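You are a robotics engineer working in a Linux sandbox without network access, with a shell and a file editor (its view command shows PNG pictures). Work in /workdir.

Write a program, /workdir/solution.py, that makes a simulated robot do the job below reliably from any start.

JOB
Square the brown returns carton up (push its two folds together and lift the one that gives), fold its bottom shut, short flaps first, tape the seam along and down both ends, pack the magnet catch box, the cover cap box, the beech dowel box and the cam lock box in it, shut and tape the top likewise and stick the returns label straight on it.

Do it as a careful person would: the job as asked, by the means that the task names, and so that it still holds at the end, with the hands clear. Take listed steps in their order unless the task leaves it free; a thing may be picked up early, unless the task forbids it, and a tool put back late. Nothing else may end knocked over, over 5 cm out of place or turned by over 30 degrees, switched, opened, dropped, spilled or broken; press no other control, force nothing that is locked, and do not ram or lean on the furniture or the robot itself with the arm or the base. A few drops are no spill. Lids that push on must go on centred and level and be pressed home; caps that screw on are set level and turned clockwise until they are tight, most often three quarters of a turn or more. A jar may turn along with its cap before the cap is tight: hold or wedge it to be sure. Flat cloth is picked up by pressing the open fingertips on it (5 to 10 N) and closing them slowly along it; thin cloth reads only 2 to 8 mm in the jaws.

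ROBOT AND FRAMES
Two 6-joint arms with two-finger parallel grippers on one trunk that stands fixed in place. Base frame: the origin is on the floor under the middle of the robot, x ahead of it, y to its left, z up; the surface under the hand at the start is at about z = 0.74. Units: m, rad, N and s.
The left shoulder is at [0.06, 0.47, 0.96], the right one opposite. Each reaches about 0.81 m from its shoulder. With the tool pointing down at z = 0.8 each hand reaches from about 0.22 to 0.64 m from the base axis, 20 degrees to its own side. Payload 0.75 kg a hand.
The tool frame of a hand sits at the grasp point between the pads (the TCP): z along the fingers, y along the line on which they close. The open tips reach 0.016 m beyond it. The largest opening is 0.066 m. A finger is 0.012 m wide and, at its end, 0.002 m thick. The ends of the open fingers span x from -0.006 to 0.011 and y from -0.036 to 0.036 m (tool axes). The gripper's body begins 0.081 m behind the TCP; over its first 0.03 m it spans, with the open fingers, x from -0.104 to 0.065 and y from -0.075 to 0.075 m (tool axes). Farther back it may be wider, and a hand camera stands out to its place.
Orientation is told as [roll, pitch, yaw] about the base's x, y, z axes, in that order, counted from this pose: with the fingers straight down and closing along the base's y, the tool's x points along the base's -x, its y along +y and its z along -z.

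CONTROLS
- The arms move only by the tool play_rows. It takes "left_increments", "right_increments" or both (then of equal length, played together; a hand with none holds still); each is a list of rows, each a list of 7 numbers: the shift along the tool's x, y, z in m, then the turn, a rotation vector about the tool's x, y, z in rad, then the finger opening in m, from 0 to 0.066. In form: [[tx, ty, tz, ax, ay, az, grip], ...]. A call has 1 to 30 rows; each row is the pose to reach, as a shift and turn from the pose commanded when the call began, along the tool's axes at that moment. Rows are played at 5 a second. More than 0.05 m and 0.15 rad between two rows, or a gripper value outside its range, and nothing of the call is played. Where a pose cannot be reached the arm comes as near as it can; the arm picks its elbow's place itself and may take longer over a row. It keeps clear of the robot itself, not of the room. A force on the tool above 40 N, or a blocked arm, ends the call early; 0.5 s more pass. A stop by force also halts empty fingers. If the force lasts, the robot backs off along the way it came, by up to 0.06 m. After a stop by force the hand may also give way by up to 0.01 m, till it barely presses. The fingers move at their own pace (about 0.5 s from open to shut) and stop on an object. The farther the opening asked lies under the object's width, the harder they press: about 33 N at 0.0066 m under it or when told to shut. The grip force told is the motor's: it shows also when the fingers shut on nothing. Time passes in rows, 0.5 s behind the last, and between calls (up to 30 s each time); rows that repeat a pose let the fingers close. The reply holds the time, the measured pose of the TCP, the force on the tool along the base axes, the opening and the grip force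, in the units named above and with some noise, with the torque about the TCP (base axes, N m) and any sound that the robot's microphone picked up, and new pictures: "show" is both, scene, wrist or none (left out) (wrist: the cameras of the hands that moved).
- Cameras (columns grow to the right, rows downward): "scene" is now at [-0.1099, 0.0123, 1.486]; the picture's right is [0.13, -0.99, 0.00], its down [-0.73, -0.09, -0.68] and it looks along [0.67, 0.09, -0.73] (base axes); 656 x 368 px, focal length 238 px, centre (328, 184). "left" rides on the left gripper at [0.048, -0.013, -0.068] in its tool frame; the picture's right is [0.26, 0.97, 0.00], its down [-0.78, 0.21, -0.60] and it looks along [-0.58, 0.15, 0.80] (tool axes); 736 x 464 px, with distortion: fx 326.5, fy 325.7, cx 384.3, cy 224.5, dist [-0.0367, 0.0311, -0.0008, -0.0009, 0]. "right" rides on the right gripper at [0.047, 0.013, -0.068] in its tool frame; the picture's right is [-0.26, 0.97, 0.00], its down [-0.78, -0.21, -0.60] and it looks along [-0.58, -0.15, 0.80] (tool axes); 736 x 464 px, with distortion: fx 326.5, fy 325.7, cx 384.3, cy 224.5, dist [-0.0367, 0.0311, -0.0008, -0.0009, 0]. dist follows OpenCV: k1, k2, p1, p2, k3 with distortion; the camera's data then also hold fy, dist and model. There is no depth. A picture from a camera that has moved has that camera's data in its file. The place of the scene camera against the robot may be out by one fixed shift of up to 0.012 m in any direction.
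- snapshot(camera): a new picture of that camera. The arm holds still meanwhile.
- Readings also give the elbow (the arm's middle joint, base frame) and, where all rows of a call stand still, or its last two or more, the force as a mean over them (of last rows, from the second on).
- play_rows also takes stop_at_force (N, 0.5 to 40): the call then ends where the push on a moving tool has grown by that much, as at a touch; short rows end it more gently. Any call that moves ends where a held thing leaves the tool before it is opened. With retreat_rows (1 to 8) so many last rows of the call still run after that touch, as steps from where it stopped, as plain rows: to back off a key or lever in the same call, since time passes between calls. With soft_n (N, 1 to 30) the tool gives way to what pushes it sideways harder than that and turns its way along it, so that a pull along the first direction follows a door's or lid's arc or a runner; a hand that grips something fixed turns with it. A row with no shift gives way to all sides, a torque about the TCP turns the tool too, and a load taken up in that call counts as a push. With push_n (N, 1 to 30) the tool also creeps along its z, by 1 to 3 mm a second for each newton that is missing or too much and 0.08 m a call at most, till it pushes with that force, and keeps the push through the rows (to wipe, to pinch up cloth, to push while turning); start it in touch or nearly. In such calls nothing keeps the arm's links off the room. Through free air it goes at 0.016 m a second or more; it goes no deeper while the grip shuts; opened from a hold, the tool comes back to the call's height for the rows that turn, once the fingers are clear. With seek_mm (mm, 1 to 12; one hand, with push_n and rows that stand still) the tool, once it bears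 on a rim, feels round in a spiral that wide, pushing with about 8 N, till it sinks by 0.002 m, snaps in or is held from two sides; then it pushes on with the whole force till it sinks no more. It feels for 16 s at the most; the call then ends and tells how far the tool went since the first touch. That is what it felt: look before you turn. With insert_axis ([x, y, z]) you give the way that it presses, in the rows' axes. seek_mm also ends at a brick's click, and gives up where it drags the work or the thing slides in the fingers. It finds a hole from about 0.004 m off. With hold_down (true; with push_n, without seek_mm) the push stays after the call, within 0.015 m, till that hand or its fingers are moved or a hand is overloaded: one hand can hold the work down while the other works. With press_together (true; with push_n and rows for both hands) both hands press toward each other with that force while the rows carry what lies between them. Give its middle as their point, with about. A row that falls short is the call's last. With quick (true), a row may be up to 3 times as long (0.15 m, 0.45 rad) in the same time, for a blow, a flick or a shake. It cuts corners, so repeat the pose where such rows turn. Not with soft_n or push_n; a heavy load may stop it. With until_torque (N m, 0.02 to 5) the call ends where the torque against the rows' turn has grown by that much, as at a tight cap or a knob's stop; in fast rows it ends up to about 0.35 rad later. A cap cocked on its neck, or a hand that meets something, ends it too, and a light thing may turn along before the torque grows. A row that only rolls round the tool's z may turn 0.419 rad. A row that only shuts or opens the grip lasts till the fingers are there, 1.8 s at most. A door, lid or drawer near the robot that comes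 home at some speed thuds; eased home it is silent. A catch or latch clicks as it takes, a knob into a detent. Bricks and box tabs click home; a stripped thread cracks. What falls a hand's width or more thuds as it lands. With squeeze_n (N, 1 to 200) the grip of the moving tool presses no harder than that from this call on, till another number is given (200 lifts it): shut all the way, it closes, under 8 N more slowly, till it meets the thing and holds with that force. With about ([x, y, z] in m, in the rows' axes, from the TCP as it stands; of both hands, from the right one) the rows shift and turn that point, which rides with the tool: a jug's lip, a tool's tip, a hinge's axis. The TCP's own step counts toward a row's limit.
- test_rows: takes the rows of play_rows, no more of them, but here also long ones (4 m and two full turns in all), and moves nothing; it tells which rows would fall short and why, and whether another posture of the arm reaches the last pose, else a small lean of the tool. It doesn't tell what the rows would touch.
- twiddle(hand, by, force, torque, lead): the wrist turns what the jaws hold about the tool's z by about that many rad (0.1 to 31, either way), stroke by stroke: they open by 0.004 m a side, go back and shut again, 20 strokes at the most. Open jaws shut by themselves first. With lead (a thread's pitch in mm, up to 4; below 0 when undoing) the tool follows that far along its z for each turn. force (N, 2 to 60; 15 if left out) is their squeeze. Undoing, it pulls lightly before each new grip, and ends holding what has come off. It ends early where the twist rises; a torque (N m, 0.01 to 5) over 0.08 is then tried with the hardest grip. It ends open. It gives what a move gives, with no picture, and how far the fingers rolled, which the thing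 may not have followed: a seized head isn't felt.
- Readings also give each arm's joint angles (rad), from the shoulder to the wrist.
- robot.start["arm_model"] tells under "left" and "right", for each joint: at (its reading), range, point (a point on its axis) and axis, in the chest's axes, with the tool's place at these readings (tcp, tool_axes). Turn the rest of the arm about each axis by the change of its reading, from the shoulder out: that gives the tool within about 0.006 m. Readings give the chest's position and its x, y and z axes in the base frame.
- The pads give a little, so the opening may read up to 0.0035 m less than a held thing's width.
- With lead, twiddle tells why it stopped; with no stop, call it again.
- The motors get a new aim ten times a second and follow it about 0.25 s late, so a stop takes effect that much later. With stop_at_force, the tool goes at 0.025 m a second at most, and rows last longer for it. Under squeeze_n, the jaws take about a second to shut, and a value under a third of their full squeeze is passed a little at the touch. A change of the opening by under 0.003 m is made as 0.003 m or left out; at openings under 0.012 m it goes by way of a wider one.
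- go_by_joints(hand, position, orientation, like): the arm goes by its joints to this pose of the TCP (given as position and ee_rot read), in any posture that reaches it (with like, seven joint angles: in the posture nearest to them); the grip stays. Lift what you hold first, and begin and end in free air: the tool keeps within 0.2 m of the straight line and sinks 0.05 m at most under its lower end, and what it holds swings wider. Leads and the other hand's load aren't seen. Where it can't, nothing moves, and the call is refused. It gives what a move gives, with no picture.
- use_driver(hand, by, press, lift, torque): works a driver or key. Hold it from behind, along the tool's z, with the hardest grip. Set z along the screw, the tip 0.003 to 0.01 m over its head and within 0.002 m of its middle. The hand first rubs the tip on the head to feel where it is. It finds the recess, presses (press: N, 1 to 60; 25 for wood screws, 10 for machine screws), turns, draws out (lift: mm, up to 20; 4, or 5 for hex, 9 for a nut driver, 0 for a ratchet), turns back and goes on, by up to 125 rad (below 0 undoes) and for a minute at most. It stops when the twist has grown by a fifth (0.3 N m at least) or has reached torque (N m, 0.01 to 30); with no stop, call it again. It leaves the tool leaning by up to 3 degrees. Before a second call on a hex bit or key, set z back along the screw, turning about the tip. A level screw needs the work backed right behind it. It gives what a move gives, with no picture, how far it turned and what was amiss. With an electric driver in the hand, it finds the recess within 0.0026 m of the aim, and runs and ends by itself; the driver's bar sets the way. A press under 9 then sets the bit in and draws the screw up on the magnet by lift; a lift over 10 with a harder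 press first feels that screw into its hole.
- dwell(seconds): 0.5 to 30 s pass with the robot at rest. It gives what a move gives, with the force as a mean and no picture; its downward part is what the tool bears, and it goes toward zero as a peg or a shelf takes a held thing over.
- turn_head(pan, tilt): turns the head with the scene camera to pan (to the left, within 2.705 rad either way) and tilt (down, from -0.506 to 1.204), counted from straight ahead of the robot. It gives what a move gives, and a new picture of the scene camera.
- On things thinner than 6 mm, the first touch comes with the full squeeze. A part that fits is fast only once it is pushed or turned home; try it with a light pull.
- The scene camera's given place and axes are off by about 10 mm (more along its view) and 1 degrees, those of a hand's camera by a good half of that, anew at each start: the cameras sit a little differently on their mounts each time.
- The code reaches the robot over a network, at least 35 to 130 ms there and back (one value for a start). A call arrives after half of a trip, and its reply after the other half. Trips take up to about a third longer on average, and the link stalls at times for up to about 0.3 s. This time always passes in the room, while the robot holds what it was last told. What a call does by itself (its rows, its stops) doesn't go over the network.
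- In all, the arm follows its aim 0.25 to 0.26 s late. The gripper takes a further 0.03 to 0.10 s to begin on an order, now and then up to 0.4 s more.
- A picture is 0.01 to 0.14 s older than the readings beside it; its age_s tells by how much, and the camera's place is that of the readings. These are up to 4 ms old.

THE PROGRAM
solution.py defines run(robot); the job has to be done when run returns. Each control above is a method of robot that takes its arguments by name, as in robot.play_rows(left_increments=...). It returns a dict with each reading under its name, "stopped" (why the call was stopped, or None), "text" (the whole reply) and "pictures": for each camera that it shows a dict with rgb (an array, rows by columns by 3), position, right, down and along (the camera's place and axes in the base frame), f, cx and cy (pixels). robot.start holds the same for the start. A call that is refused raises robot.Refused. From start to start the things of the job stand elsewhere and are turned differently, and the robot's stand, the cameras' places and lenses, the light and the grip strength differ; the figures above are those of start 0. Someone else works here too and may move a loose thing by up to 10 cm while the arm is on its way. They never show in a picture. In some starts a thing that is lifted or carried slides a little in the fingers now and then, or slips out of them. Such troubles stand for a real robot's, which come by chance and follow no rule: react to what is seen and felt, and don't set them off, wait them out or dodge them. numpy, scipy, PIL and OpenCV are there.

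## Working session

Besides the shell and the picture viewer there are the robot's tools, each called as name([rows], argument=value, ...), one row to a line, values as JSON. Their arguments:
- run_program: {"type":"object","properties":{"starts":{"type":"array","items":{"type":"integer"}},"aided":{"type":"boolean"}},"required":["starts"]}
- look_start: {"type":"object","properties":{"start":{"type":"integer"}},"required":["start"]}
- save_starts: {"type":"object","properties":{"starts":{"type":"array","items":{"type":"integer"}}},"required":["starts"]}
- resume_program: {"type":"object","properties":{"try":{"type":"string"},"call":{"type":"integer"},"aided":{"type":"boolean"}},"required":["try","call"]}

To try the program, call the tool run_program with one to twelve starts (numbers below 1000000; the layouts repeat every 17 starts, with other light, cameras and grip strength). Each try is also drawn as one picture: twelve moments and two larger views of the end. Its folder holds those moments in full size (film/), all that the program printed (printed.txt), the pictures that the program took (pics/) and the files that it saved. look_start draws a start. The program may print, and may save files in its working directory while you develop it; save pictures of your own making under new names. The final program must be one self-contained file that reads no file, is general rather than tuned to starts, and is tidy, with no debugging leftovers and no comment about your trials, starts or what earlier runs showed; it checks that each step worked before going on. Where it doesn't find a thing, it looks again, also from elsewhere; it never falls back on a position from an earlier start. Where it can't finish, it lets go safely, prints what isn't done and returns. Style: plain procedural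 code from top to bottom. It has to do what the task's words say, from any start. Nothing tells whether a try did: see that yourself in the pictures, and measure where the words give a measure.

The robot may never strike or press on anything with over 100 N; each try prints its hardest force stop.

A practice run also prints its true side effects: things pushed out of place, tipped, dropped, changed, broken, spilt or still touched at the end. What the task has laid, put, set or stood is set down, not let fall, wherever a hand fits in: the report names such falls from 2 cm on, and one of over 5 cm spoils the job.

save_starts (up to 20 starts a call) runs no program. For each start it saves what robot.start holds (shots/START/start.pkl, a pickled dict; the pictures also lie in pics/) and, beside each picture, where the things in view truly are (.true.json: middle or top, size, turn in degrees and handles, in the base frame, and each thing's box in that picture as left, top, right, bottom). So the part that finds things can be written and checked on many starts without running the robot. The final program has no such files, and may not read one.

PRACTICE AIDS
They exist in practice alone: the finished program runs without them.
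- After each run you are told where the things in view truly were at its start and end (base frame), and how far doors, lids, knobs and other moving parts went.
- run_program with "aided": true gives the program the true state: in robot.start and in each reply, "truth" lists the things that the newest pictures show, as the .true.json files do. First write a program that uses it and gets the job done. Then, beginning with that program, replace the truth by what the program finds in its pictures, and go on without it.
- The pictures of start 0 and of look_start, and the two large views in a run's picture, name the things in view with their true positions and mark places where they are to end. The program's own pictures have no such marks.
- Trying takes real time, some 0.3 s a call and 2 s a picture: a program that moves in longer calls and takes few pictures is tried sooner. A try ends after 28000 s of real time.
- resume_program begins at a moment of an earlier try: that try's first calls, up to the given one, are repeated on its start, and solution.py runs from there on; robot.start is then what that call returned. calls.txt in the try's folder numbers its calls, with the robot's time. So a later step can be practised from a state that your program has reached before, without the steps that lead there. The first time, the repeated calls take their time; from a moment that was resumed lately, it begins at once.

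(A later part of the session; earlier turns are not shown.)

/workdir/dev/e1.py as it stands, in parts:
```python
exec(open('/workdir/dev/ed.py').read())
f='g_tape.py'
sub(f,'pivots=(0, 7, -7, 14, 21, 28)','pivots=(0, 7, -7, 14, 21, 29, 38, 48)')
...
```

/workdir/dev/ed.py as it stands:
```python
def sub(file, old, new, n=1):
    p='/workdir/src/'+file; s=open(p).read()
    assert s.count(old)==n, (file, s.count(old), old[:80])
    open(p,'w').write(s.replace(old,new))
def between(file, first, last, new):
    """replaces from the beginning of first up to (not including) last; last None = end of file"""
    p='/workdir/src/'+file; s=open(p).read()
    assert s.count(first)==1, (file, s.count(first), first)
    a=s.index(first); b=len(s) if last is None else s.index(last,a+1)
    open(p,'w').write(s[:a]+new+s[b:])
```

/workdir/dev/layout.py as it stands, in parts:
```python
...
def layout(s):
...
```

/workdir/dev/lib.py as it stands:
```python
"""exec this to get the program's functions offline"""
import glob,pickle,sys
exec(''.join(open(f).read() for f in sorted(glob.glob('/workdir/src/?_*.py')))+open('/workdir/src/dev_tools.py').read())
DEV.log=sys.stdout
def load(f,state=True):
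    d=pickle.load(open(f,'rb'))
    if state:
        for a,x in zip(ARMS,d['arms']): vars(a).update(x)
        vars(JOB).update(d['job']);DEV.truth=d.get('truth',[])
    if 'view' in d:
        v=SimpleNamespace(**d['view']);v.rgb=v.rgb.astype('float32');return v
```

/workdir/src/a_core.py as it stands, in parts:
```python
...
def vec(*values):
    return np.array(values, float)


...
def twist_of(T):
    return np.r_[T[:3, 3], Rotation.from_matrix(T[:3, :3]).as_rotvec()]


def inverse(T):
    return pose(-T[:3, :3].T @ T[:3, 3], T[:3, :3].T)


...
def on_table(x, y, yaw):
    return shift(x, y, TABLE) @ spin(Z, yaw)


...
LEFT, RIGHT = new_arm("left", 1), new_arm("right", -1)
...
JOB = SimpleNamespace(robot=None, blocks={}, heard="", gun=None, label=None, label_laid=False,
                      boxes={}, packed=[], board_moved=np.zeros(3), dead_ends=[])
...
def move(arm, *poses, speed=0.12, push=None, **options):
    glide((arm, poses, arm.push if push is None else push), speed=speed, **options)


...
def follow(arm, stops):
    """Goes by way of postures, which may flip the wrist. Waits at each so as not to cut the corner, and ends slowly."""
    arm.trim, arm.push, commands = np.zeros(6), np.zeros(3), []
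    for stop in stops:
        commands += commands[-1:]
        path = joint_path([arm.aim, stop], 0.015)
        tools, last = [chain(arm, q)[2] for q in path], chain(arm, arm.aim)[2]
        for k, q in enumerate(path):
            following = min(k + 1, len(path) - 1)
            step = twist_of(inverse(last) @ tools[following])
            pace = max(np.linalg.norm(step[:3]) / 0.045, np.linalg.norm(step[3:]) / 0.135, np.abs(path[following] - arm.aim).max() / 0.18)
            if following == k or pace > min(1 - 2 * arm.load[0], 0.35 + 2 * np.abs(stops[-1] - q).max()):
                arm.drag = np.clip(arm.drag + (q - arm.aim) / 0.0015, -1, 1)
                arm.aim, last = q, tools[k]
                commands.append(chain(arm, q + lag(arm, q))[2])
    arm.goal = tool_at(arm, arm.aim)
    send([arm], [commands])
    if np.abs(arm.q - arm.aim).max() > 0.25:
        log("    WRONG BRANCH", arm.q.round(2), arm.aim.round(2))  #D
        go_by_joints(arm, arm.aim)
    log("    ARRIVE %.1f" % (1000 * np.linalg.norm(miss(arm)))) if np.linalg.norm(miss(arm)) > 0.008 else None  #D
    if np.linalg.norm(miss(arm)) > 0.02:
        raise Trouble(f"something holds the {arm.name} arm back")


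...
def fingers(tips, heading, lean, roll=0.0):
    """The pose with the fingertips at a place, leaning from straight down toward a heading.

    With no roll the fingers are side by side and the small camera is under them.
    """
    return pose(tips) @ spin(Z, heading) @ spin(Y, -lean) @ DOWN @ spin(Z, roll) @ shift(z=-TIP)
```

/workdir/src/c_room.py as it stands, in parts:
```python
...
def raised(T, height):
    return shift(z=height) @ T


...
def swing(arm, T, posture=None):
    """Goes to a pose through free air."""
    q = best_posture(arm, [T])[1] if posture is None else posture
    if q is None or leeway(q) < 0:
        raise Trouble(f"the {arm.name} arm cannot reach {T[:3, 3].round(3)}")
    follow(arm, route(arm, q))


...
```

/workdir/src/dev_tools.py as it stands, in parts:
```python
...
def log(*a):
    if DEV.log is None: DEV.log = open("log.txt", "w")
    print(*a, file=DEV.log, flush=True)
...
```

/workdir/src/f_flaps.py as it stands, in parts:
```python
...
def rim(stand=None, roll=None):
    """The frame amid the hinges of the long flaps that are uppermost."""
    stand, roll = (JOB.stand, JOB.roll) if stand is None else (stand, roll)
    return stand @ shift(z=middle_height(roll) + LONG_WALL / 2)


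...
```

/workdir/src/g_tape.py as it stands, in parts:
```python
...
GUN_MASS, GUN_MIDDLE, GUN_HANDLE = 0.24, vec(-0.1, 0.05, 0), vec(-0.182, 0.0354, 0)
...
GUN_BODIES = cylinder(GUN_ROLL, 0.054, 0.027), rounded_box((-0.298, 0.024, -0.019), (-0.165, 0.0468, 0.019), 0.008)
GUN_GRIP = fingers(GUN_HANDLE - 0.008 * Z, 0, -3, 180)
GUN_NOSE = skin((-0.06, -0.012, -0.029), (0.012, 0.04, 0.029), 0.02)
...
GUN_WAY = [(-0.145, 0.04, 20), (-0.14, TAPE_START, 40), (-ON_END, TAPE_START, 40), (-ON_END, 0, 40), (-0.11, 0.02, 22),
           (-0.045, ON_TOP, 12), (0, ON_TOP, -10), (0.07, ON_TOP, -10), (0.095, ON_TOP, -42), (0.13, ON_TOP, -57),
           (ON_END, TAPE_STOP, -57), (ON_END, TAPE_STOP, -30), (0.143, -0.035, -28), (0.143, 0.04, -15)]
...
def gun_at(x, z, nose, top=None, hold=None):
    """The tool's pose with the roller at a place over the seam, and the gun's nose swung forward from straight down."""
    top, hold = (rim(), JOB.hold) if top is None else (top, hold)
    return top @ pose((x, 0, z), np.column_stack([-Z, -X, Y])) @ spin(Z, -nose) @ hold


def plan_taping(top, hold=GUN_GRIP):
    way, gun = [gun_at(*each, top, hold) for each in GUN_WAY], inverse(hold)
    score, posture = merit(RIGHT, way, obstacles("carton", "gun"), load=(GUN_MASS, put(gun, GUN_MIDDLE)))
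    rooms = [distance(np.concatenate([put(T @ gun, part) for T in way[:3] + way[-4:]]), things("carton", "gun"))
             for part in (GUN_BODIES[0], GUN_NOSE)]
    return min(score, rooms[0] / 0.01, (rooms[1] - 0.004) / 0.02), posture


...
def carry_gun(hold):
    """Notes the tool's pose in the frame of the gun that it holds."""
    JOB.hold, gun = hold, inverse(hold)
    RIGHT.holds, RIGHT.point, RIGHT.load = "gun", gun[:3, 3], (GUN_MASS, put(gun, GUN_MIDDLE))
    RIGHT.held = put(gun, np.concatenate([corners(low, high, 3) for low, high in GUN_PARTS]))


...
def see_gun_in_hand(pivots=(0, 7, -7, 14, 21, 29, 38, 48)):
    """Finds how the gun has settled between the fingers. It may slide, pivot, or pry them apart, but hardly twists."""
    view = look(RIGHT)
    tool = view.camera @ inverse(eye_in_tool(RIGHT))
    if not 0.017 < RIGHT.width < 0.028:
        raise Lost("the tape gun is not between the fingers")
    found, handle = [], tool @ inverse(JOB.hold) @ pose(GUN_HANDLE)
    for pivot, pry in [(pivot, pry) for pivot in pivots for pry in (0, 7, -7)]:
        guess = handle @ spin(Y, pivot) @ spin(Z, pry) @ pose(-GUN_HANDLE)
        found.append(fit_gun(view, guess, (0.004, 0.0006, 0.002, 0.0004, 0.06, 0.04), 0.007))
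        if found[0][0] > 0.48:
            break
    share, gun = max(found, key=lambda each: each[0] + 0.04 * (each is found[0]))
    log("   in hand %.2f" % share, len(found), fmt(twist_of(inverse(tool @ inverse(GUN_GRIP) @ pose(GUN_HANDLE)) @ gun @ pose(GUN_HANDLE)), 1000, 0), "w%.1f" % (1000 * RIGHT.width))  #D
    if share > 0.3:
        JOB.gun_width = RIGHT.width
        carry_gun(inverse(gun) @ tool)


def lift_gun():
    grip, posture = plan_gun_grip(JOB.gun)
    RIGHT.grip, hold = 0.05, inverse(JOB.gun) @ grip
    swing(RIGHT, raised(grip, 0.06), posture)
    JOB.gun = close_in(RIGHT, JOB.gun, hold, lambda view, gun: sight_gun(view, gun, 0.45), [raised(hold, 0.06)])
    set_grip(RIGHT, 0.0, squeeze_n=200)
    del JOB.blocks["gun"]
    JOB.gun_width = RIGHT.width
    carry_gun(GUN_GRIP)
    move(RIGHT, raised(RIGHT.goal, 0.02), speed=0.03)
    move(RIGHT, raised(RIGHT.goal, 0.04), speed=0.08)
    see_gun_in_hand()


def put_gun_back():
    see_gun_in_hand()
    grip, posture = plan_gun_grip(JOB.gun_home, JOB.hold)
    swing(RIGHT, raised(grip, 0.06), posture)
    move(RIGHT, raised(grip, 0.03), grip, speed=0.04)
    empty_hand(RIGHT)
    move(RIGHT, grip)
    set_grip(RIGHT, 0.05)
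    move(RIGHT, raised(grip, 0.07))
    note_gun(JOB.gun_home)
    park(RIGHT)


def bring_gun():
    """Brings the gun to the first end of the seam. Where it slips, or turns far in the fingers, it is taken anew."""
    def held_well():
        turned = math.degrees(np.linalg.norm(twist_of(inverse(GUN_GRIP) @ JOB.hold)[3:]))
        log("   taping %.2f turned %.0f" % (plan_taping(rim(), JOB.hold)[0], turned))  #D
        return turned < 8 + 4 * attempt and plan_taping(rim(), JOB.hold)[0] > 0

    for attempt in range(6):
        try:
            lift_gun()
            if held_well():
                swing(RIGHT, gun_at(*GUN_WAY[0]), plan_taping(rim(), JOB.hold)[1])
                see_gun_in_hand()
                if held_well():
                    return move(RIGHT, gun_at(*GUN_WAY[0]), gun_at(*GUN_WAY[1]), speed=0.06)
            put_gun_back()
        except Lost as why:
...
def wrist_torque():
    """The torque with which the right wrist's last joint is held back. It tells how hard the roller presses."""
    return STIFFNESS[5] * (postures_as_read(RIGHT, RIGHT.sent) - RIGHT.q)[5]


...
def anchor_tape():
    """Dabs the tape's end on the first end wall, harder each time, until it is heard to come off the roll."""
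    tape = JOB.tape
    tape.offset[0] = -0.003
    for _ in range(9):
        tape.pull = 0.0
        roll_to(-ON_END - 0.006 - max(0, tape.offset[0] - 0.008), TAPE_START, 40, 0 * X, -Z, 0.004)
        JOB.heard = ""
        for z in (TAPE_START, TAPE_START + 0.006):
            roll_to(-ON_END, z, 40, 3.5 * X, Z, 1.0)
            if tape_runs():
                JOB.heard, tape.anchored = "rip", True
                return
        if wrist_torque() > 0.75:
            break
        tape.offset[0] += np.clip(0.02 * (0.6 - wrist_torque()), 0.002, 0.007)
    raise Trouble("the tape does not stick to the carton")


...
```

```bash
cd /workdir && for s in 135 133; do grep -E "VARIANT|in hand" runs/089_start$s/log.txt | awk '/VARIANT/{n=0; printf "\n%s %s %s:", $2,$3,$4; next} {n++; if(n==1) printf " %s", $0}'; done; echo; grep -A14 "VARIANT 0.005" runs/089_start135/log.txt | grep -v "^  v" | tail -5 | cut -c1-120; awk '/VARIANT 0.005/{p=1} p' runs/089_start135/log.txt | grep " r p\[" | sed -n 3,9p | cut -c1-120; cat > dev/q3.py <<'E'
exec(open('/workdir/dev/layout.py').read())
layout(3);JOB.blocks={}
for lean in (-8,-3,0,4,8,14):
    hold=fingers(GUN_HANDLE+vec(0.007,0,-0.007),0,lean,180)
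    print(lean,[round(plan_taping(rim(on_table(*st),roll),hold)[0],2) for st in ((0.38,-0.05,135),(0.38,-0.05,128),(0.38,-0.05,142),(0.35,-0.01,135),(0.41,-0.07,135),(0.32,-0.11,114),(0.36,-0.02,121)) for roll in (0,180)])
E
python3 dev/q3.py
```

```text
0 -0.008 -3:    in hand 0.63 1 [2 -0 0 -0 91 -4] w21.6
0 -0.013 -3:    in hand 0.49 1 [4 -0 1 0 251 -1] w21.6
0 -0.003 -3:    in hand 0.65 1 [2 -0 1 -0 85 -4] w21.6
0 -0.018 -3:    in hand 0.39 24 [5 -0 0 -17 340 5] w22.0
0.005 -0.0105 -3:    in hand 0.66 1 [4 -0 2 -0 62 -3] w21.6
0.008 -0.009 8:    in hand 0.60 1 [1 0 0 -0 56 0] w21.6
0 -0.008 -3:    in hand 0.58 1 [-0 -0 1 -0 153 -9] w21.6
0 -0.013 -3:    in hand 0.46 24 [4 -0 0 -2 359 -8] w21.9
0 -0.003 -3:    in hand 0.66 1 [-2 -0 -1 -0 73 -10] w21.6
0 -0.018 -3:    in hand 0.38 24 [4 0 -0 1 351 -6] w21.9
0.005 -0.0105 -3:    in hand 0.60 1 [2 -0 -0 -0 43 -13] w21.6
0.008 -0.009 8:    in hand 0.66 1 [-1 0 -0 0 38 -10] w21.6
    183 r p[0.411 -0.555 0.820] e[0.8 -0.2 0.8] r[0.2 -0.1 0.2] f[2 -0 3] w49.6 q[-0.3 0.3 2.0 0.0 0.9 3.0]
    184 r p[0.411 -0.555 0.820] e[0.5 -0.1 0.5] r[0.2 -0.1 0.2] f[2 -0 3] w49.6 q[-0.3 0.3 2.0 0.0 0.9 3.0]
    gun [-0.5 1.5 0.4 -1.7 4.1 1.3] 0.85
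    186 r p[0.411 -0.554 0.761] e[0.5 -0.5 1.4] r[-0.3 -0.2 0.0] f[3 -1 2] w49.6 q[-0.2 0.4 2.0 0.0 0.7 3.0]
    187 r p[0.410 -0.554 0.760] e[-0.1 0.3 -0.1] r[-0.1 -0.2 0.1] f[2 -1 6] w22.0 q[-0.3 0.4 2.0 0.0 0.7 3.0]
    183 r p[0.411 -0.555 0.820] e[0.8 -0.2 0.8] r[0.2 -0.1 0.2] f[2 -0 3] w49.6 q[-0.3 0.3 2.0 0.0 0.9 3.0]
    184 r p[0.411 -0.555 0.820] e[0.5 -0.1 0.5] r[0.2 -0.1 0.2] f[2 -0 3] w49.6 q[-0.3 0.3 2.0 0.0 0.9 3.0]
    186 r p[0.411 -0.554 0.761] e[0.5 -0.5 1.4] r[-0.3 -0.2 0.0] f[3 -1 2] w49.6 q[-0.2 0.4 2.0 0.0 0.7 3.0]
    187 r p[0.410 -0.554 0.760] e[-0.1 0.3 -0.1] r[-0.1 -0.2 0.1] f[2 -1 6] w22.0 q[-0.3 0.4 2.0 0.0 0.7 3.0]
    188 r p[0.411 -0.554 0.779] e[0.6 0.2 -0.9] r[-0.0 0.2 0.3] f[-1 1 -9] w21.6 q[-0.2 0.4 2.0 0.0 0.8 3.0]
    189 r p[0.410 -0.553 0.818] e[-0.0 0.7 -1.5] r[0.0 -0.1 0.2] f[-1 0 -10] w21.6 q[-0.2 0.3 2.0 0.0 0.9 3.0]
    192 r p[0.411 -0.554 0.823] e[1.1 0.4 2.9] r[-0.3 -0.5 0.1] f[-0 0 -0] w21.6 q[-0.2 0.3 2.0 0.0 0.9 3.0]
-8 [np.float64(0.4), 1.0, np.float64(0.4), 1.0, np.float64(0.4), 1.0, np.float64(0.4), np.float64(0.9), np.float64(0.4), 1.0, np.float64(0.14), 1.0, np.float64(-0.74), np.float64(-0.53)]
-3 [np.float64(0.68), 1.0, np.float64(0.54), np.float64(0.87), np.float64(0.68), 1.0, np.float64(0.43), np.float64(0.53), np.float64(0.68), 1.0, np.float64(0.57), np.float64(0.81), np.float64(-0.93), np.float64(-0.76)]
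0 [np.float64(0.86), 1.0, np.float64(0.45), np.float64(0.77), np.float64(0.86), 1.0, np.float64(0.26), np.float64(0.26), np.float64(0.86), 1.0, np.float64(0.45), np.float64(0.68), np.float64(-1.07), np.float64(-0.92)]
4 [1.0, 1.0, np.float64(0.31), np.float64(0.61), np.float64(0.98), np.float64(0.98), np.float64(-0.07), np.float64(-0.07), 1.0, 1.0, np.float64(0.28), np.float64(0.51), np.float64(-1.26), np.float64(-1.15)]
8 [np.float64(0.84), -inf, np.float64(0.16), -inf, np.float64(0.63), -inf, np.float64(-0.36), -inf, 1.0, -inf, np.float64(0.07), np.float64(0.27), np.float64(-1.47), np.float64(-1.41)]
14 [-inf, -inf, -inf, -inf, -inf, -inf, -inf, -inf, -inf, -inf, np.float64(-0.27), -inf, -inf, -inf]
```

```bash
cd /workdir && python3 - <<'E'
exec(open('/workdir/dev/ed.py').read())
sub('g_tape.py','GUN_GRIP = fingers(GUN_HANDLE - 0.008 * Z, 0, -3, 180)','GUN_GRIP = fingers(GUN_HANDLE + (0.007, 0, -0.006), 0, -2.5, 180)')
sub('g_tape.py','''    """Finds how the gun has settled between the fingers. It may slide, pivot, or pry them apart, but hardly twists."""''','''    """Finds how the gun has settled between the fingers, and gives whether it is seen well.

    It may slide, pivot, or pry them apart, but hardly twists.
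    """''')
sub('g_tape.py','''    if share > 0.3:
        JOB.gun_width = RIGHT.width
        carry_gun(inverse(gun) @ tool)
''','''    if share > (0.2 if len(pivots) > 1 else 0.3):
        JOB.gun_width = RIGHT.width
        carry_gun(inverse(gun) @ tool)
    return share > 0.3
''')
sub('g_tape.py','''    move(RIGHT, raised(RIGHT.goal, 0.02), speed=0.03)
    move(RIGHT, raised(RIGHT.goal, 0.04), speed=0.08)
    see_gun_in_hand()
''','''    move(RIGHT, raised(RIGHT.goal, 0.06), speed=0.03)
''')
between('g_tape.py','    def held_well():','            put_gun_back()\n        except Lost','''    def held_well():
        seen = see_gun_in_hand()
        turned = math.degrees(np.linalg.norm(twist_of(inverse(GUN_GRIP) @ JOB.hold)[3:]))
        log("   taping %.2f turned %.0f" % (plan_taping(rim(), JOB.hold)[0], turned))  #D
        return seen and turned < 8 + 3 * attempt and plan_taping(rim(), JOB.hold)[0] > 0

    for attempt in range(6):
        try:
            lift_gun()
            if held_well():
                swing(RIGHT, gun_at(*GUN_WAY[0]), plan_taping(rim(), JOB.hold)[1])
                if held_well():
                    return move(RIGHT, gun_at(*GUN_WAY[0]), gun_at(*GUN_WAY[1]), speed=0.06)
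''')
sub('g_tape.py','        if wrist_torque() > 0.75:\n','        if wrist_torque() > 0.75 or tape.offset[0] > 0.024:\n')
sub('a_core.py','''    """Goes by way of postures, which may flip the wrist. Waits at each so as not to cut the corner, and ends slowly."""''','''    """Goes by way of postures, which may flip the wrist. Waits at each so as not to cut the corner, and ends slowly.

    A heavy thing is carried gently, most of all while the fingers point down and it can pivot between them.
    """''')
sub('a_core.py','''            if following == k or pace > min(1 - 2 * arm.load[0], 0.35 + 2 * np.abs(stops[-1] - q).max()):''','''            gentle = 1 - arm.load[0] * (2 + 1.5 * abs(tools[k][2, 2]))
            if following == k or pace > min(gentle, 0.35 + 2 * np.abs(stops[-1] - q).max()):''')
E
c() { grep -B$3 -m$4 "TROUBLE" runs/088_start$1/log.txt | grep -v "^  v" | tail -$2 | cut -c1-150; echo ...; }; c 131 7 6 1; c 132 9 12 1; c 134 5 4 1;  c 134 5 4 2; c 134 4 3 3; c 134 7 6 5; c 124 8 7 4; c 135 4 3 1; c 135 8 7 2
```

```text
   in hand 0.58 1 [0 -1 3 -1 31 -33] w21.8
    route 2 -0.001 [0.033 0.059]
    307 r p[0.527 -0.094 1.150] e[111.6 446.1 317.6] r[-60.8 -85.3 117.4] f[1 4 -8] w21.6 q[0.7 0.1 1.7 0.5 -0.1 0.8]
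    308 r p[0.577 -0.456 1.096] e[162.8 91.0 271.5] r[-16.5 -50.2 49.9] f[2 0 -8] w21.6 q[-0.0 0.0 1.7 0.2 0.6 2.2]
    309 r p[0.498 -0.575 0.968] e[88.8 -24.6 147.5] r[-6.3 -23.6 -0.2] f[-4 -1 -2] w0.0 q[-0.2 0.1 1.8 -0.0 0.8 3.0]
    !! stopped in row 21 (right hand): the held thing left the tool; the commanded pose is now the measured one heard: thud|stopped in row 21 (right h
   TROUBLE stopped in row 21 (right hand): the held thing left the tool; the commanded pose is now the measured one
...
    146 l p[0.396 0.074 0.882] e[1.0 -1.3 -2.1] r[0.3 -0.1 -0.2] f[6 -4 -7] w66.0 q[0.5 0.7 2.0 -1.0 -1.3 2.0]
    146 r p[0.441 -0.182 0.882] e[0.2 1.5 -2.3] r[-0.2 0.3 0.3] f[8 2 -7] w66.0 q[0.2 0.8 1.6 1.5 1.6 -0.9]
    route 2 0.0 [0.018 0.1  ]
    147 l p[0.270 0.421 1.057] e[0.3 0.7 -3.1] r[0.1 0.3 0.4] f[6 -0 2] w66.0 q[0.1 -0.7 2.2 0.1 1.4 -0.2]
    route 2 -0.002 [0.019 0.1  ]
    149 r p[0.270 -0.419 1.058] e[0.1 0.6 -1.8] r[0.0 0.4 0.1] f[5 0 4] w66.0 q[0.2 -0.7 2.2 0.1 1.4 -0.2]
    carton r180 (0.362 -0.072 108.3) skew 3.4 flaps [-0 -0 -0 -0] share 0.39 ERR [-41.8 -6.6] -0.5 skew -7.0
    carton r90 (0.410 -0.063 108.5) skew -7.3 flaps [0 -1 1 -0] share 0.84 ERR [6.2 1.8] -0.3 skew -7.0
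   TROUBLE the carton has not turned over
...
    385 r p[0.285 -0.106 0.819] e[1.0 1.9 1.9] r[0.5 0.0 -0.0] f[-4 -5 4] w66.0 q[1.1 0.3 2.3 1.3 -0.3 -0.9]
    386 l p[0.391 0.079 0.817] e[36.3 -17.0 -0.5] r[0.1 -0.2 -24.1] f[10 -4 -3] w65.8 q[0.6 0.7 1.4 0.8 1.1 -2.0]
    386 r p[0.312 -0.114 0.820] e[-57.3 6.6 2.1] r[0.6 -0.1 -25.7] f[-5 -8 1] w65.8 q[0.9 0.3 2.3 0.0 -0.1 0.0]
    !! None right hand out of reach, approached as far as the arm can: row 4 (row 4: the arm can't take that pose from this posture; short by 0.005 m 
   TROUBLE a pose is out of reach
...
    567 l p[0.270 0.421 1.058] e[0.5 0.8 -1.6] r[0.1 0.1 -0.1] f[5 -1 2] w66.0 q[0.1 -0.7 2.2 0.1 1.4 -0.3]
    route 2 -0.013 [-0.004  0.1  ]
    569 r p[0.222 -0.471 1.141] e[-54.0 -48.9 76.8] r[-0.3 -26.4 -14.7] f[2 -0 -5] w65.8 q[0.1 -1.1 2.2 -0.1 1.3 -0.0]
    !! None right hand out of reach, approached as far as the arm can: row 15 (row 15: the arm can't take that pose from this posture; short by 0.013 
   TROUBLE a pose is out of reach
...
    route 2 -0.014 [-0.003  0.1  ]
    588 r p[0.207 -0.464 1.141] e[-69.3 -42.1 76.8] r[0.9 -25.1 -13.2] f[-2 1 -6] w65.8 q[-0.2 -1.2 2.2 0.2 1.4 -0.3]
    !! None right hand out of reach, approached as far as the arm can: row 17 (row 17: the arm can't take that pose from this posture; short by 0.011 
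   TROUBLE a pose is out of reach
...
    894 l p[0.323 0.001 0.855] e[-0.3 2.1 -0.6] r[0.3 0.2 0.3] f[-0 2 -4] w40.9 q[1.1 0.6 1.3 -0.1 1.0 -2.6]
    895 l p[0.336 -0.008 0.855] e[-0.2 0.9 1.6] r[-0.1 -0.1 -0.2] f[-5 10 -1] w40.9 q[1.1 0.6 1.3 -0.1 1.1 -2.6]
    896 l p[0.336 -0.006 0.844] e[-0.3 1.9 -2.9] r[0.4 0.2 0.0] f[-2 2 14] w40.9 q[1.1 0.7 1.3 -0.1 1.1 -2.6]
    897 l p[0.337 -0.008 0.854] e[0.7 0.8 -1.7] r[0.1 0.3 0.0] f[0 1 -5] w40.9 q[1.1 0.6 1.3 -0.1 1.1 -2.6]
    898 l p[0.336 -0.006 0.844] e[0.0 2.5 -2.9] r[0.5 0.1 0.3] f[-1 0 24] w40.9 q[1.1 0.7 1.3 -0.1 1.1 -2.6]
    899 r p[0.380 -0.032 0.856] e[1.4 1.4 2.0] r[0.0 -0.7 -0.0] f[2 3 2] w8.1 q[0.6 1.1 0.7 1.0 1.8 -0.4]
   TROUBLE the right arm cannot reach [ 0.413 -0.055  0.862]
...
    714 l p[0.427 0.015 0.880] e[-2.0 0.8 -3.6] r[0.2 0.3 -0.2] f[5 2 6] w0.0 q[0.7 0.7 1.3 0.8 1.0 1.6]
    714 r p[0.332 -0.103 0.885] e[0.9 0.2 2.2] r[0.2 -0.5 -0.3] f[-7 -8 2] w0.0 q[0.8 0.2 2.1 1.0 0.5 1.7]
    715 l p[0.428 0.011 0.880] e[9.2 9.4 0.3] r[-0.0 -0.0 1.1] f[10 12 10] w0.0 q[0.7 0.7 1.3 0.8 0.9 1.7]
    715 r p[0.340 -0.093 0.882] e[-1.3 -1.6 2.4] r[-0.2 -0.4 0.6] f[-18 -23 9] w0.0 q[0.8 0.2 2.1 1.0 0.5 1.7]
    716 l p[0.433 0.013 0.879] e[20.0 18.1 4.5] r[0.1 -0.4 2.2] f[1 2 0] w0.0 q[0.7 0.7 1.3 0.8 0.9 1.7]
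    716 r p[0.344 -0.087 0.880] e[-2.8 -2.9 5.8] r[0.3 -0.7 0.9] f[2 0 3] w0.0 q[0.8 0.2 2.0 1.0 0.5 1.7]
    !! stopped in row 2 (right hand): the force on the tool passed its limit at 40 N (the readings are from after the stop); the commanded pose is now
   TROUBLE stopped in row 2 (right hand): the force on the tool passed its limit at 40 N (the readings are from after the stop); the commanded pose is
...
    229 r p[0.407 -0.557 0.826] e[1.0 -1.1 2.8] r[-0.1 -0.6 -0.1] f[2 1 0] w21.6 q[-0.2 0.1 2.4 0.1 0.2 3.0]
    230 r p[0.405 -0.556 0.769] e[-0.9 -0.9 6.0] r[-0.4 0.3 -0.4] f[-1 -0 0] w21.6 q[-0.2 0.3 2.4 0.4 0.0 2.6]
    !! None right hand out of reach, approached as far as the arm can: row 8 (row 8: the arm can't take that pose from this posture; short by 0.005 m 
   TROUBLE a pose is out of reach
...
    602 l p[0.435 0.013 0.884] e[-0.6 1.1 0.5] r[0.1 -0.0 0.2] f[12 -2 0] w0.0 q[0.7 0.7 1.2 0.7 1.1 1.7]
    602 r p[0.328 -0.096 0.885] e[1.2 0.5 1.3] r[0.4 -0.3 -0.2] f[-7 -7 2] w0.0 q[0.8 0.2 2.1 1.0 0.4 1.7]
    603 l p[0.437 0.010 0.882] e[12.0 10.0 2.4] r[0.2 -0.5 1.4] f[18 3 2] w0.0 q[0.7 0.7 1.2 0.7 1.0 1.7]
    603 r p[0.336 -0.087 0.881] e[-2.2 -2.1 1.5] r[0.0 -0.1 0.4] f[-17 -20 8] w0.0 q[0.8 0.2 2.1 0.9 0.4 1.7]
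    604 l p[0.442 0.014 0.874] e[23.6 19.6 -0.3] r[0.6 -1.0 3.1] f[-4 5 -1] w0.0 q[0.7 0.7 1.2 0.7 1.0 1.7]
    604 r p[0.340 -0.079 0.879] e[-4.6 -0.4 5.2] r[0.4 0.1 0.9] f[0 0 2] w0.0 q[0.8 0.2 2.0 0.9 0.4 1.7]
    !! stopped in row 2 (right hand): the force on the tool passed its limit at 40 N (the readings are from after the stop); the commanded pose is now
   TROUBLE stopped in row 2 (right hand): the force on the tool passed its limit at 40 N (the readings are from after the stop); the commanded pose is
...
```

```bash
cd /workdir && for d in runs/088_start*; do s=$(basename $d | cut -c10-); awk -v S=$s '/^== /{st=$2} /places fold the short/{printf "\n%s %s S", S, st} /places fold the long/{l=1; printf " L(%s)", last} /^  v[0-9]*s_/{ if (st ~ /fold_shut/) {last=""; for(i=1;i<=NF;i++) if ($i ~ (st=="fold_shut"?"^[lr]b=":"^[lr]t=")) last=last" "$i; if ($1 ~ /bent/) {b=""; for(i=1;i<=NF;i++) if ($i ~ (st=="fold_shut"?"^.b=":"^.t=")) b=b" "$i; printf " bent[%s]", b}} } /TROUBLE/{ if (st ~ /fold_shut/) printf " TROUBLE"}' $d/log.txt; done | cut -c1-260; echo; awk '/^== fold_shut2/{p=1} p&&/places fold the long/{q++} q==1' runs/088_start124/log.txt | grep " [lr] p\[" | head -24 | cut -c1-100
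```

```text
120 fold_shut S bent[ lb=154 rb=156] L( rb=93) bent[ bb=90 fb=90 lb=92]
120 fold_shut2 S bent[ ft=-37 lt=155 rt=156] L() bent[ bt=90 ft=90 lt=92 rt=93]
124 fold_shut S bent[ lb=154 rb=156] L( rb=93) bent[ bb=90 fb=90 lb=92]
124 fold_shut2 S bent[ bt=-30 ft=-38 lt=136 rt=156] L( rt=93) TROUBLE
124 fold_shut2 S bent[ bt=5 ft=-2 lt=155 rt=156] L( rt=95) bent[ bt=90 ft=90 lt=93 rt=95]
125 fold_shut S bent[ lb=154 rb=156] L( rb=93) bent[ bb=90 fb=90 lb=92]
125 fold_shut2 S bent[ lt=155 rt=156] L( rt=93) bent[ bt=90 ft=90 lt=92 rt=93]
131 fold_shut S bent[ lb=154 rb=156] L( rb=93) bent[ bb=90 fb=90 lb=92]
131 fold_shut2 S bent[ lt=154 rt=156] L( rt=93) bent[ bt=90 ft=90 lt=92 rt=93]
132 fold_shut S bent[ lb=154 rb=156] L( rb=93) bent[ bb=90 fb=90 lb=92 rb=93]
132 fold_shut2 S bent[ lt=155 rt=156] L( rt=93) bent[ bt=90 ft=90 lt=92 rt=93]
133 fold_shut S bent[ rb=156] L( rb=93) bent[ bb=90 fb=90 lb=92 rb=93]
133 fold_shut2 S bent[ lt=154 rt=155] L( rt=93) bent[ bt=90 ft=90 lt=91 rt=92]
134 fold_shut S bent[ lb=155 rb=156] L( rb=93) bent[ bb=90 fb=90 lb=92] TROUBLE TROUBLE
134 fold_shut2 S bent[ ft=-36 lt=155 rt=156] L( lt=92 rt=93) bent[ bt=90 ft=90 lt=92 rt=93]
135 fold_shut S bent[ lb=154 rb=156] L( rb=93) bent[ bb=90 fb=90 lb=92 rb=93]
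135 fold_shut2 S bent[ ft=-36 lt=136 rt=156] L( rt=93) TROUBLE
135 fold_shut2 S bent[ ft=-7 lt=137 rt=156] L( rt=94) bent[ bt=90 ft=71 lt=91 rt=94]

    709 l p[0.471 0.065 0.867] e[-0.6 -0.1 0.6] r[0.0 -0.5 0.1] f[-10 5 1] w0.0 q[0.5 0.7 1.3 0.8 1.
    710 r p[0.288 -0.154 0.867] e[0.2 0.7 0.7] r[0.0 -0.3 0.2] f[-5 -5 2] w0.0 q[0.7 0.0 2.4 1.2 0.4
    712 l p[0.454 0.045 0.882] e[0.6 1.7 -0.7] r[-0.1 -0.3 0.1] f[10 -5 -2] w0.0 q[0.6 0.7 1.3 0.8 1
    712 r p[0.306 -0.134 0.883] e[0.5 -0.3 0.2] r[0.2 -0.1 0.0] f[-5 -6 0] w0.0 q[0.7 0.1 2.3 1.1 0.
    713 l p[0.435 0.026 0.888] e[-5.3 -1.7 0.1] r[0.2 0.3 -0.5] f[3 1 -5] w0.0 q[0.6 0.6 1.3 0.8 1.0
    713 r p[0.322 -0.115 0.896] e[3.0 1.8 7.3] r[0.8 -1.1 0.1] f[-7 -6 -0] w0.0 q[0.7 0.1 2.2 1.0 0.
    714 l p[0.427 0.015 0.880] e[-2.0 0.8 -3.6] r[0.2 0.3 -0.2] f[5 2 6] w0.0 q[0.7 0.7 1.3 0.8 1.0 
    714 r p[0.332 -0.103 0.885] e[0.9 0.2 2.2] r[0.2 -0.5 -0.3] f[-7 -8 2] w0.0 q[0.8 0.2 2.1 1.0 0.
    715 l p[0.428 0.011 0.880] e[9.2 9.4 0.3] r[-0.0 -0.0 1.1] f[10 12 10] w0.0 q[0.7 0.7 1.3 0.8 0.
    715 r p[0.340 -0.093 0.882] e[-1.3 -1.6 2.4] r[-0.2 -0.4 0.6] f[-18 -23 9] w0.0 q[0.8 0.2 2.1 1.
    716 l p[0.433 0.013 0.879] e[20.0 18.1 4.5] r[0.1 -0.4 2.2] f[1 2 0] w0.0 q[0.7 0.7 1.3 0.8 0.9 
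    716 r p[0.344 -0.087 0.880] e[-2.8 -2.9 5.8] r[0.3 -0.7 0.9] f[2 0 3] w0.0 q[0.8 0.2 2.0 1.0 0.5
    717 l p[0.433 0.013 0.879] e[0.0 0.0 0.0] r[0.0 0.0 0.0] f[0 2 0] w0.0 q[0.7 0.7 1.3 0.8 0.9 1.7
    717 r p[0.343 -0.088 0.879] e[-0.5 -0.4 -0.6] r[-0.1 0.0 0.1] f[3 1 2] w0.0 q[0.8 0.2 2.0 1.0 0.
    718 l p[0.434 0.038 0.954] e[-2.7 -0.3 -4.7] r[0.5 0.2 -0.5] f[-1 0 -4] w0.0 q[0.6 0.5 1.3 0.7 1
    719 r p[0.339 -0.115 0.956] e[-0.8 -2.2 -4.3] r[-0.4 0.4 -0.3] f[-0 0 -6] w0.0 q[0.7 0.0 2.0 0.7
    720 l p[0.270 0.419 1.057] e[0.2 -1.4 -2.5] r[0.1 0.6 -0.2] f[4 -2 4] w0.0 q[0.2 -0.7 2.2 0.1 1.
    722 r p[0.268 -0.421 1.058] e[-2.1 -1.3 -1.4] r[-0.3 0.7 -0.4] f[5 1 2] w0.0 q[0.2 -0.7 2.2 0.0 
    725 l p[0.290 0.052 0.889] e[0.6 2.5 -0.1] r[0.3 -0.1 0.0] f[-4 8 -0] w0.0 q[1.1 0.3 1.8 -0.1 0.
    726 r p[0.489 -0.127 0.891] e[0.3 0.1 1.4] r[0.1 -0.2 -0.1] f[-14 -9 -2] w0.0 q[0.5 0.9 0.8 0.3 
    728 l p[0.305 0.036 0.884] e[-0.7 1.0 -0.3] r[0.1 0.1 -0.2] f[-4 8 -2] w0.0 q[1.1 0.4 1.7 -0.1 0
    728 r p[0.471 -0.112 0.883] e[-0.8 -0.1 -1.4] r[-0.2 0.3 0.1] f[15 10 -1] w0.0 q[0.6 0.8 0.9 0.3
    729 l p[0.317 0.025 0.883] e[-0.6 1.2 0.0] r[0.3 0.3 -0.0] f[-5 9 -1] w0.0 q[1.1 0.4 1.6 -0.1 0.
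    729 r p[0.460 -0.101 0.881] e[0.3 0.5 -1.9] r[-0.2 0.3 0.1] f[14 10 -1] w0.0 q[0.6 0.8 0.9 0.3 1
```

```bash
cd /workdir && ls && wc -l src/*.py && ls runs | tail -20
```

```text
dev
pics
runs
shots
solution.py
src
src_bak_076
src_bak_080
src_bak_081
src_bak_082
src_bak_083
src_bak_087
src_bak_088
start0
   412 src/a_core.py
   267 src/b_see.py
   216 src/c_room.py
   178 src/d_find.py
   124 src/dev_tools.py
   433 src/e_fold.py
   113 src/f_flaps.py
   364 src/g_tape.py
   309 src/h_pack.py
   182 src/i_label.py
   302 src/j_job.py
  2900 total
083_start116
083_start117
084_start115
085_start115
086_start115
087_start115
088_start120
088_start121
088_start123
088_start124
088_start125
088_start127
088_start128
088_start131
088_start132
088_start133
088_start134
088_start135
089_start133
089_start135
```

```bash
cd /workdir && cat src/f_flaps.py
```

```text
# ---------------------------------------------------------------- the flaps

LONG, SHORT = slice(0, 2), slice(2, 4)
SPREAD = -35


def rim(stand=None, roll=None):
    """The frame amid the hinges of the long flaps that are uppermost."""
    stand, roll = (JOB.stand, JOB.roll) if stand is None else (stand, roll)
    return stand @ shift(z=middle_height(roll) + LONG_WALL / 2)


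def long_hinge(top, side):
    """The frame of a long flap's hinge, with x outward and z up."""
    return top @ spin(Z, 90 * side) @ shift(x=(WIDTH + CARD) / 2)


def short_hinge(top, side):
    return top @ spin(Z, 90 - 90 * side) @ shift((LENGTH + CARD) / 2, 0, (SHORT_WALL - LONG_WALL) / 2)


def on_flap(hinge, angle, radius, skew, lean, roll, gap=0.0):
    """The fingertips on the outer face of a flap that is folded in by an angle."""
    return hinge @ fingers(put(spin(Y, -angle), (CARD + gap, 0, radius)), 180 + skew, lean, roll)


def plan_pair(options_for):
    """The best plans for both hands, the right one clear of the left."""
    found, blocks = [], obstacles("carton")
    for arm in ARMS:
        found.append(best_plan(arm, options_for(arm), blocks))
        blocks = blocks + [each for T in (found[0][1] or [])[4:-4:3] for each in hand_blocks(T)]
    return together(found)


def there_and_back(first, way, lift):
    """A plan that leads to a way and along it, comes back by four poses, and rises from there."""
    return [first, *way, *way[-2:-6:-1], raised(way[-5], lift)]


def plan_spreading(top):
    def option(arm, lean, skew):
        way = [on_flap(long_hinge(top, -arm.side), angle, 0.05, skew, lean, 0, -0.012) for angle in range(18, -79, -12)]
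        return there_and_back(raised(way[0], 0.05), way, 0.05)
    return plan_pair(lambda arm: [option(arm, *each) for each in ((30, 90), (30, 110), (40, 90), (30, 70))])


def plan_short_folds(top):
    def option(arm, roll):
        hinge = short_hinge(top, arm.side)
        way = [on_flap(hinge, angle, 0.045, 0, np.interp(angle, (90, 135, 180), (20, 10, -5)), roll)
               for angle in np.linspace(0, 165, 9)]
        return there_and_back(on_flap(hinge, 0, 0.05, 0, 20, roll, 0.022), way, 0.085)
    return plan_pair(lambda arm: [option(arm, roll) for roll in (90, -90)])


def plan_long_folds(top, first):
    """Plans to fold in the long flaps, which stand at the first angle."""
    def option(arm, *stance):
        hinge = long_hinge(top, -arm.side)
        way = [on_flap(hinge, angle, np.interp(angle, (-30, 0), (0.055, 0.04)), *stance)
               for angle in (*np.linspace(first, 30, 4), 45, 60, 75, 88, 97)]
        return there_and_back(on_flap(hinge, first, 0.06, *stance, 0.032), way, 0.04)
    return plan_pair(lambda arm: [option(arm, skew, lean, roll) for lean in (40, 50) for skew in (30, 0, -30, 45, -45)
                                  for roll in (180, 90, -90)])


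def bend_flaps(planned, force, what, which, angle, turns=((0, 1),)):
    """Takes the hands through their plans, letting the creases set halfway, and looks for the flaps near an angle.

    The hands go step by step, since the carton slides away from one that gets ahead. Gives how far the fingertips got.
    """
    plans = take_places(planned, (0.0, 0.0), what)
    check_carton_stayed()
    both(plans, slice(1, 2), speed=0.04)
    for hands in turns:
        for k in range(2, len(plans[0]) - 5):
            glide(*((ARMS[n], [plans[n][k]], force * unit((plans[n][k] - plans[n][k - 1])[:3, 3])) for n in hands), speed=0.04)
    tips = [put(arm.pose, TIP * Z) for arm in ARMS]
    peek("bent")  #D
    take(JOB.robot.dwell(seconds=5))
    both(plans, slice(-5, None), speed=0.06)
    upper_flaps()[which] = angle
    note_carton(JOB.stand, JOB.roll)
    park(LEFT, RIGHT)
    see_carton(12)
    return tips


def spread_long_flaps():
    """Bends the long flaps outward, so that the hand fits in between them."""
    bend_flaps(plan_spreading(rim()), 0, "spread the flaps", LONG, SPREAD)


def fold_short_flaps():
    """Folds the short flaps well past level, so that they spring back to level."""
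    bend_flaps(plan_short_folds(rim()), 0, "fold the short flaps", SHORT, 90)


def fold_long_flaps():
    """A long flap that is down already is held down first, which keeps the short flaps out of the other one's way."""
    flap_of = (1, 0) if JOB.roll == UPSIDE_DOWN else (0, 1)
    before = upper_flaps()[list(flap_of)]
    turns = [(0, 1)] if before.max() < 20 else np.argsort(-before)[:, None]
    tips = bend_flaps(plan_long_folds(rim(), min(before.min(), 0)), 6, "fold the long flaps", LONG, 52, turns)
    for arm, tip, flap in zip(ARMS, tips, flap_of):
        outward, _, up = put(inverse(long_hinge(rim(), -arm.side)), tip)
        log("   reached %.0f" % math.degrees(math.atan2(-outward, up)))  #D
        if math.degrees(math.atan2(-outward, up)) < 55:
            upper_flaps()[flap] = -5
            note_carton(JOB.stand, JOB.roll)
```

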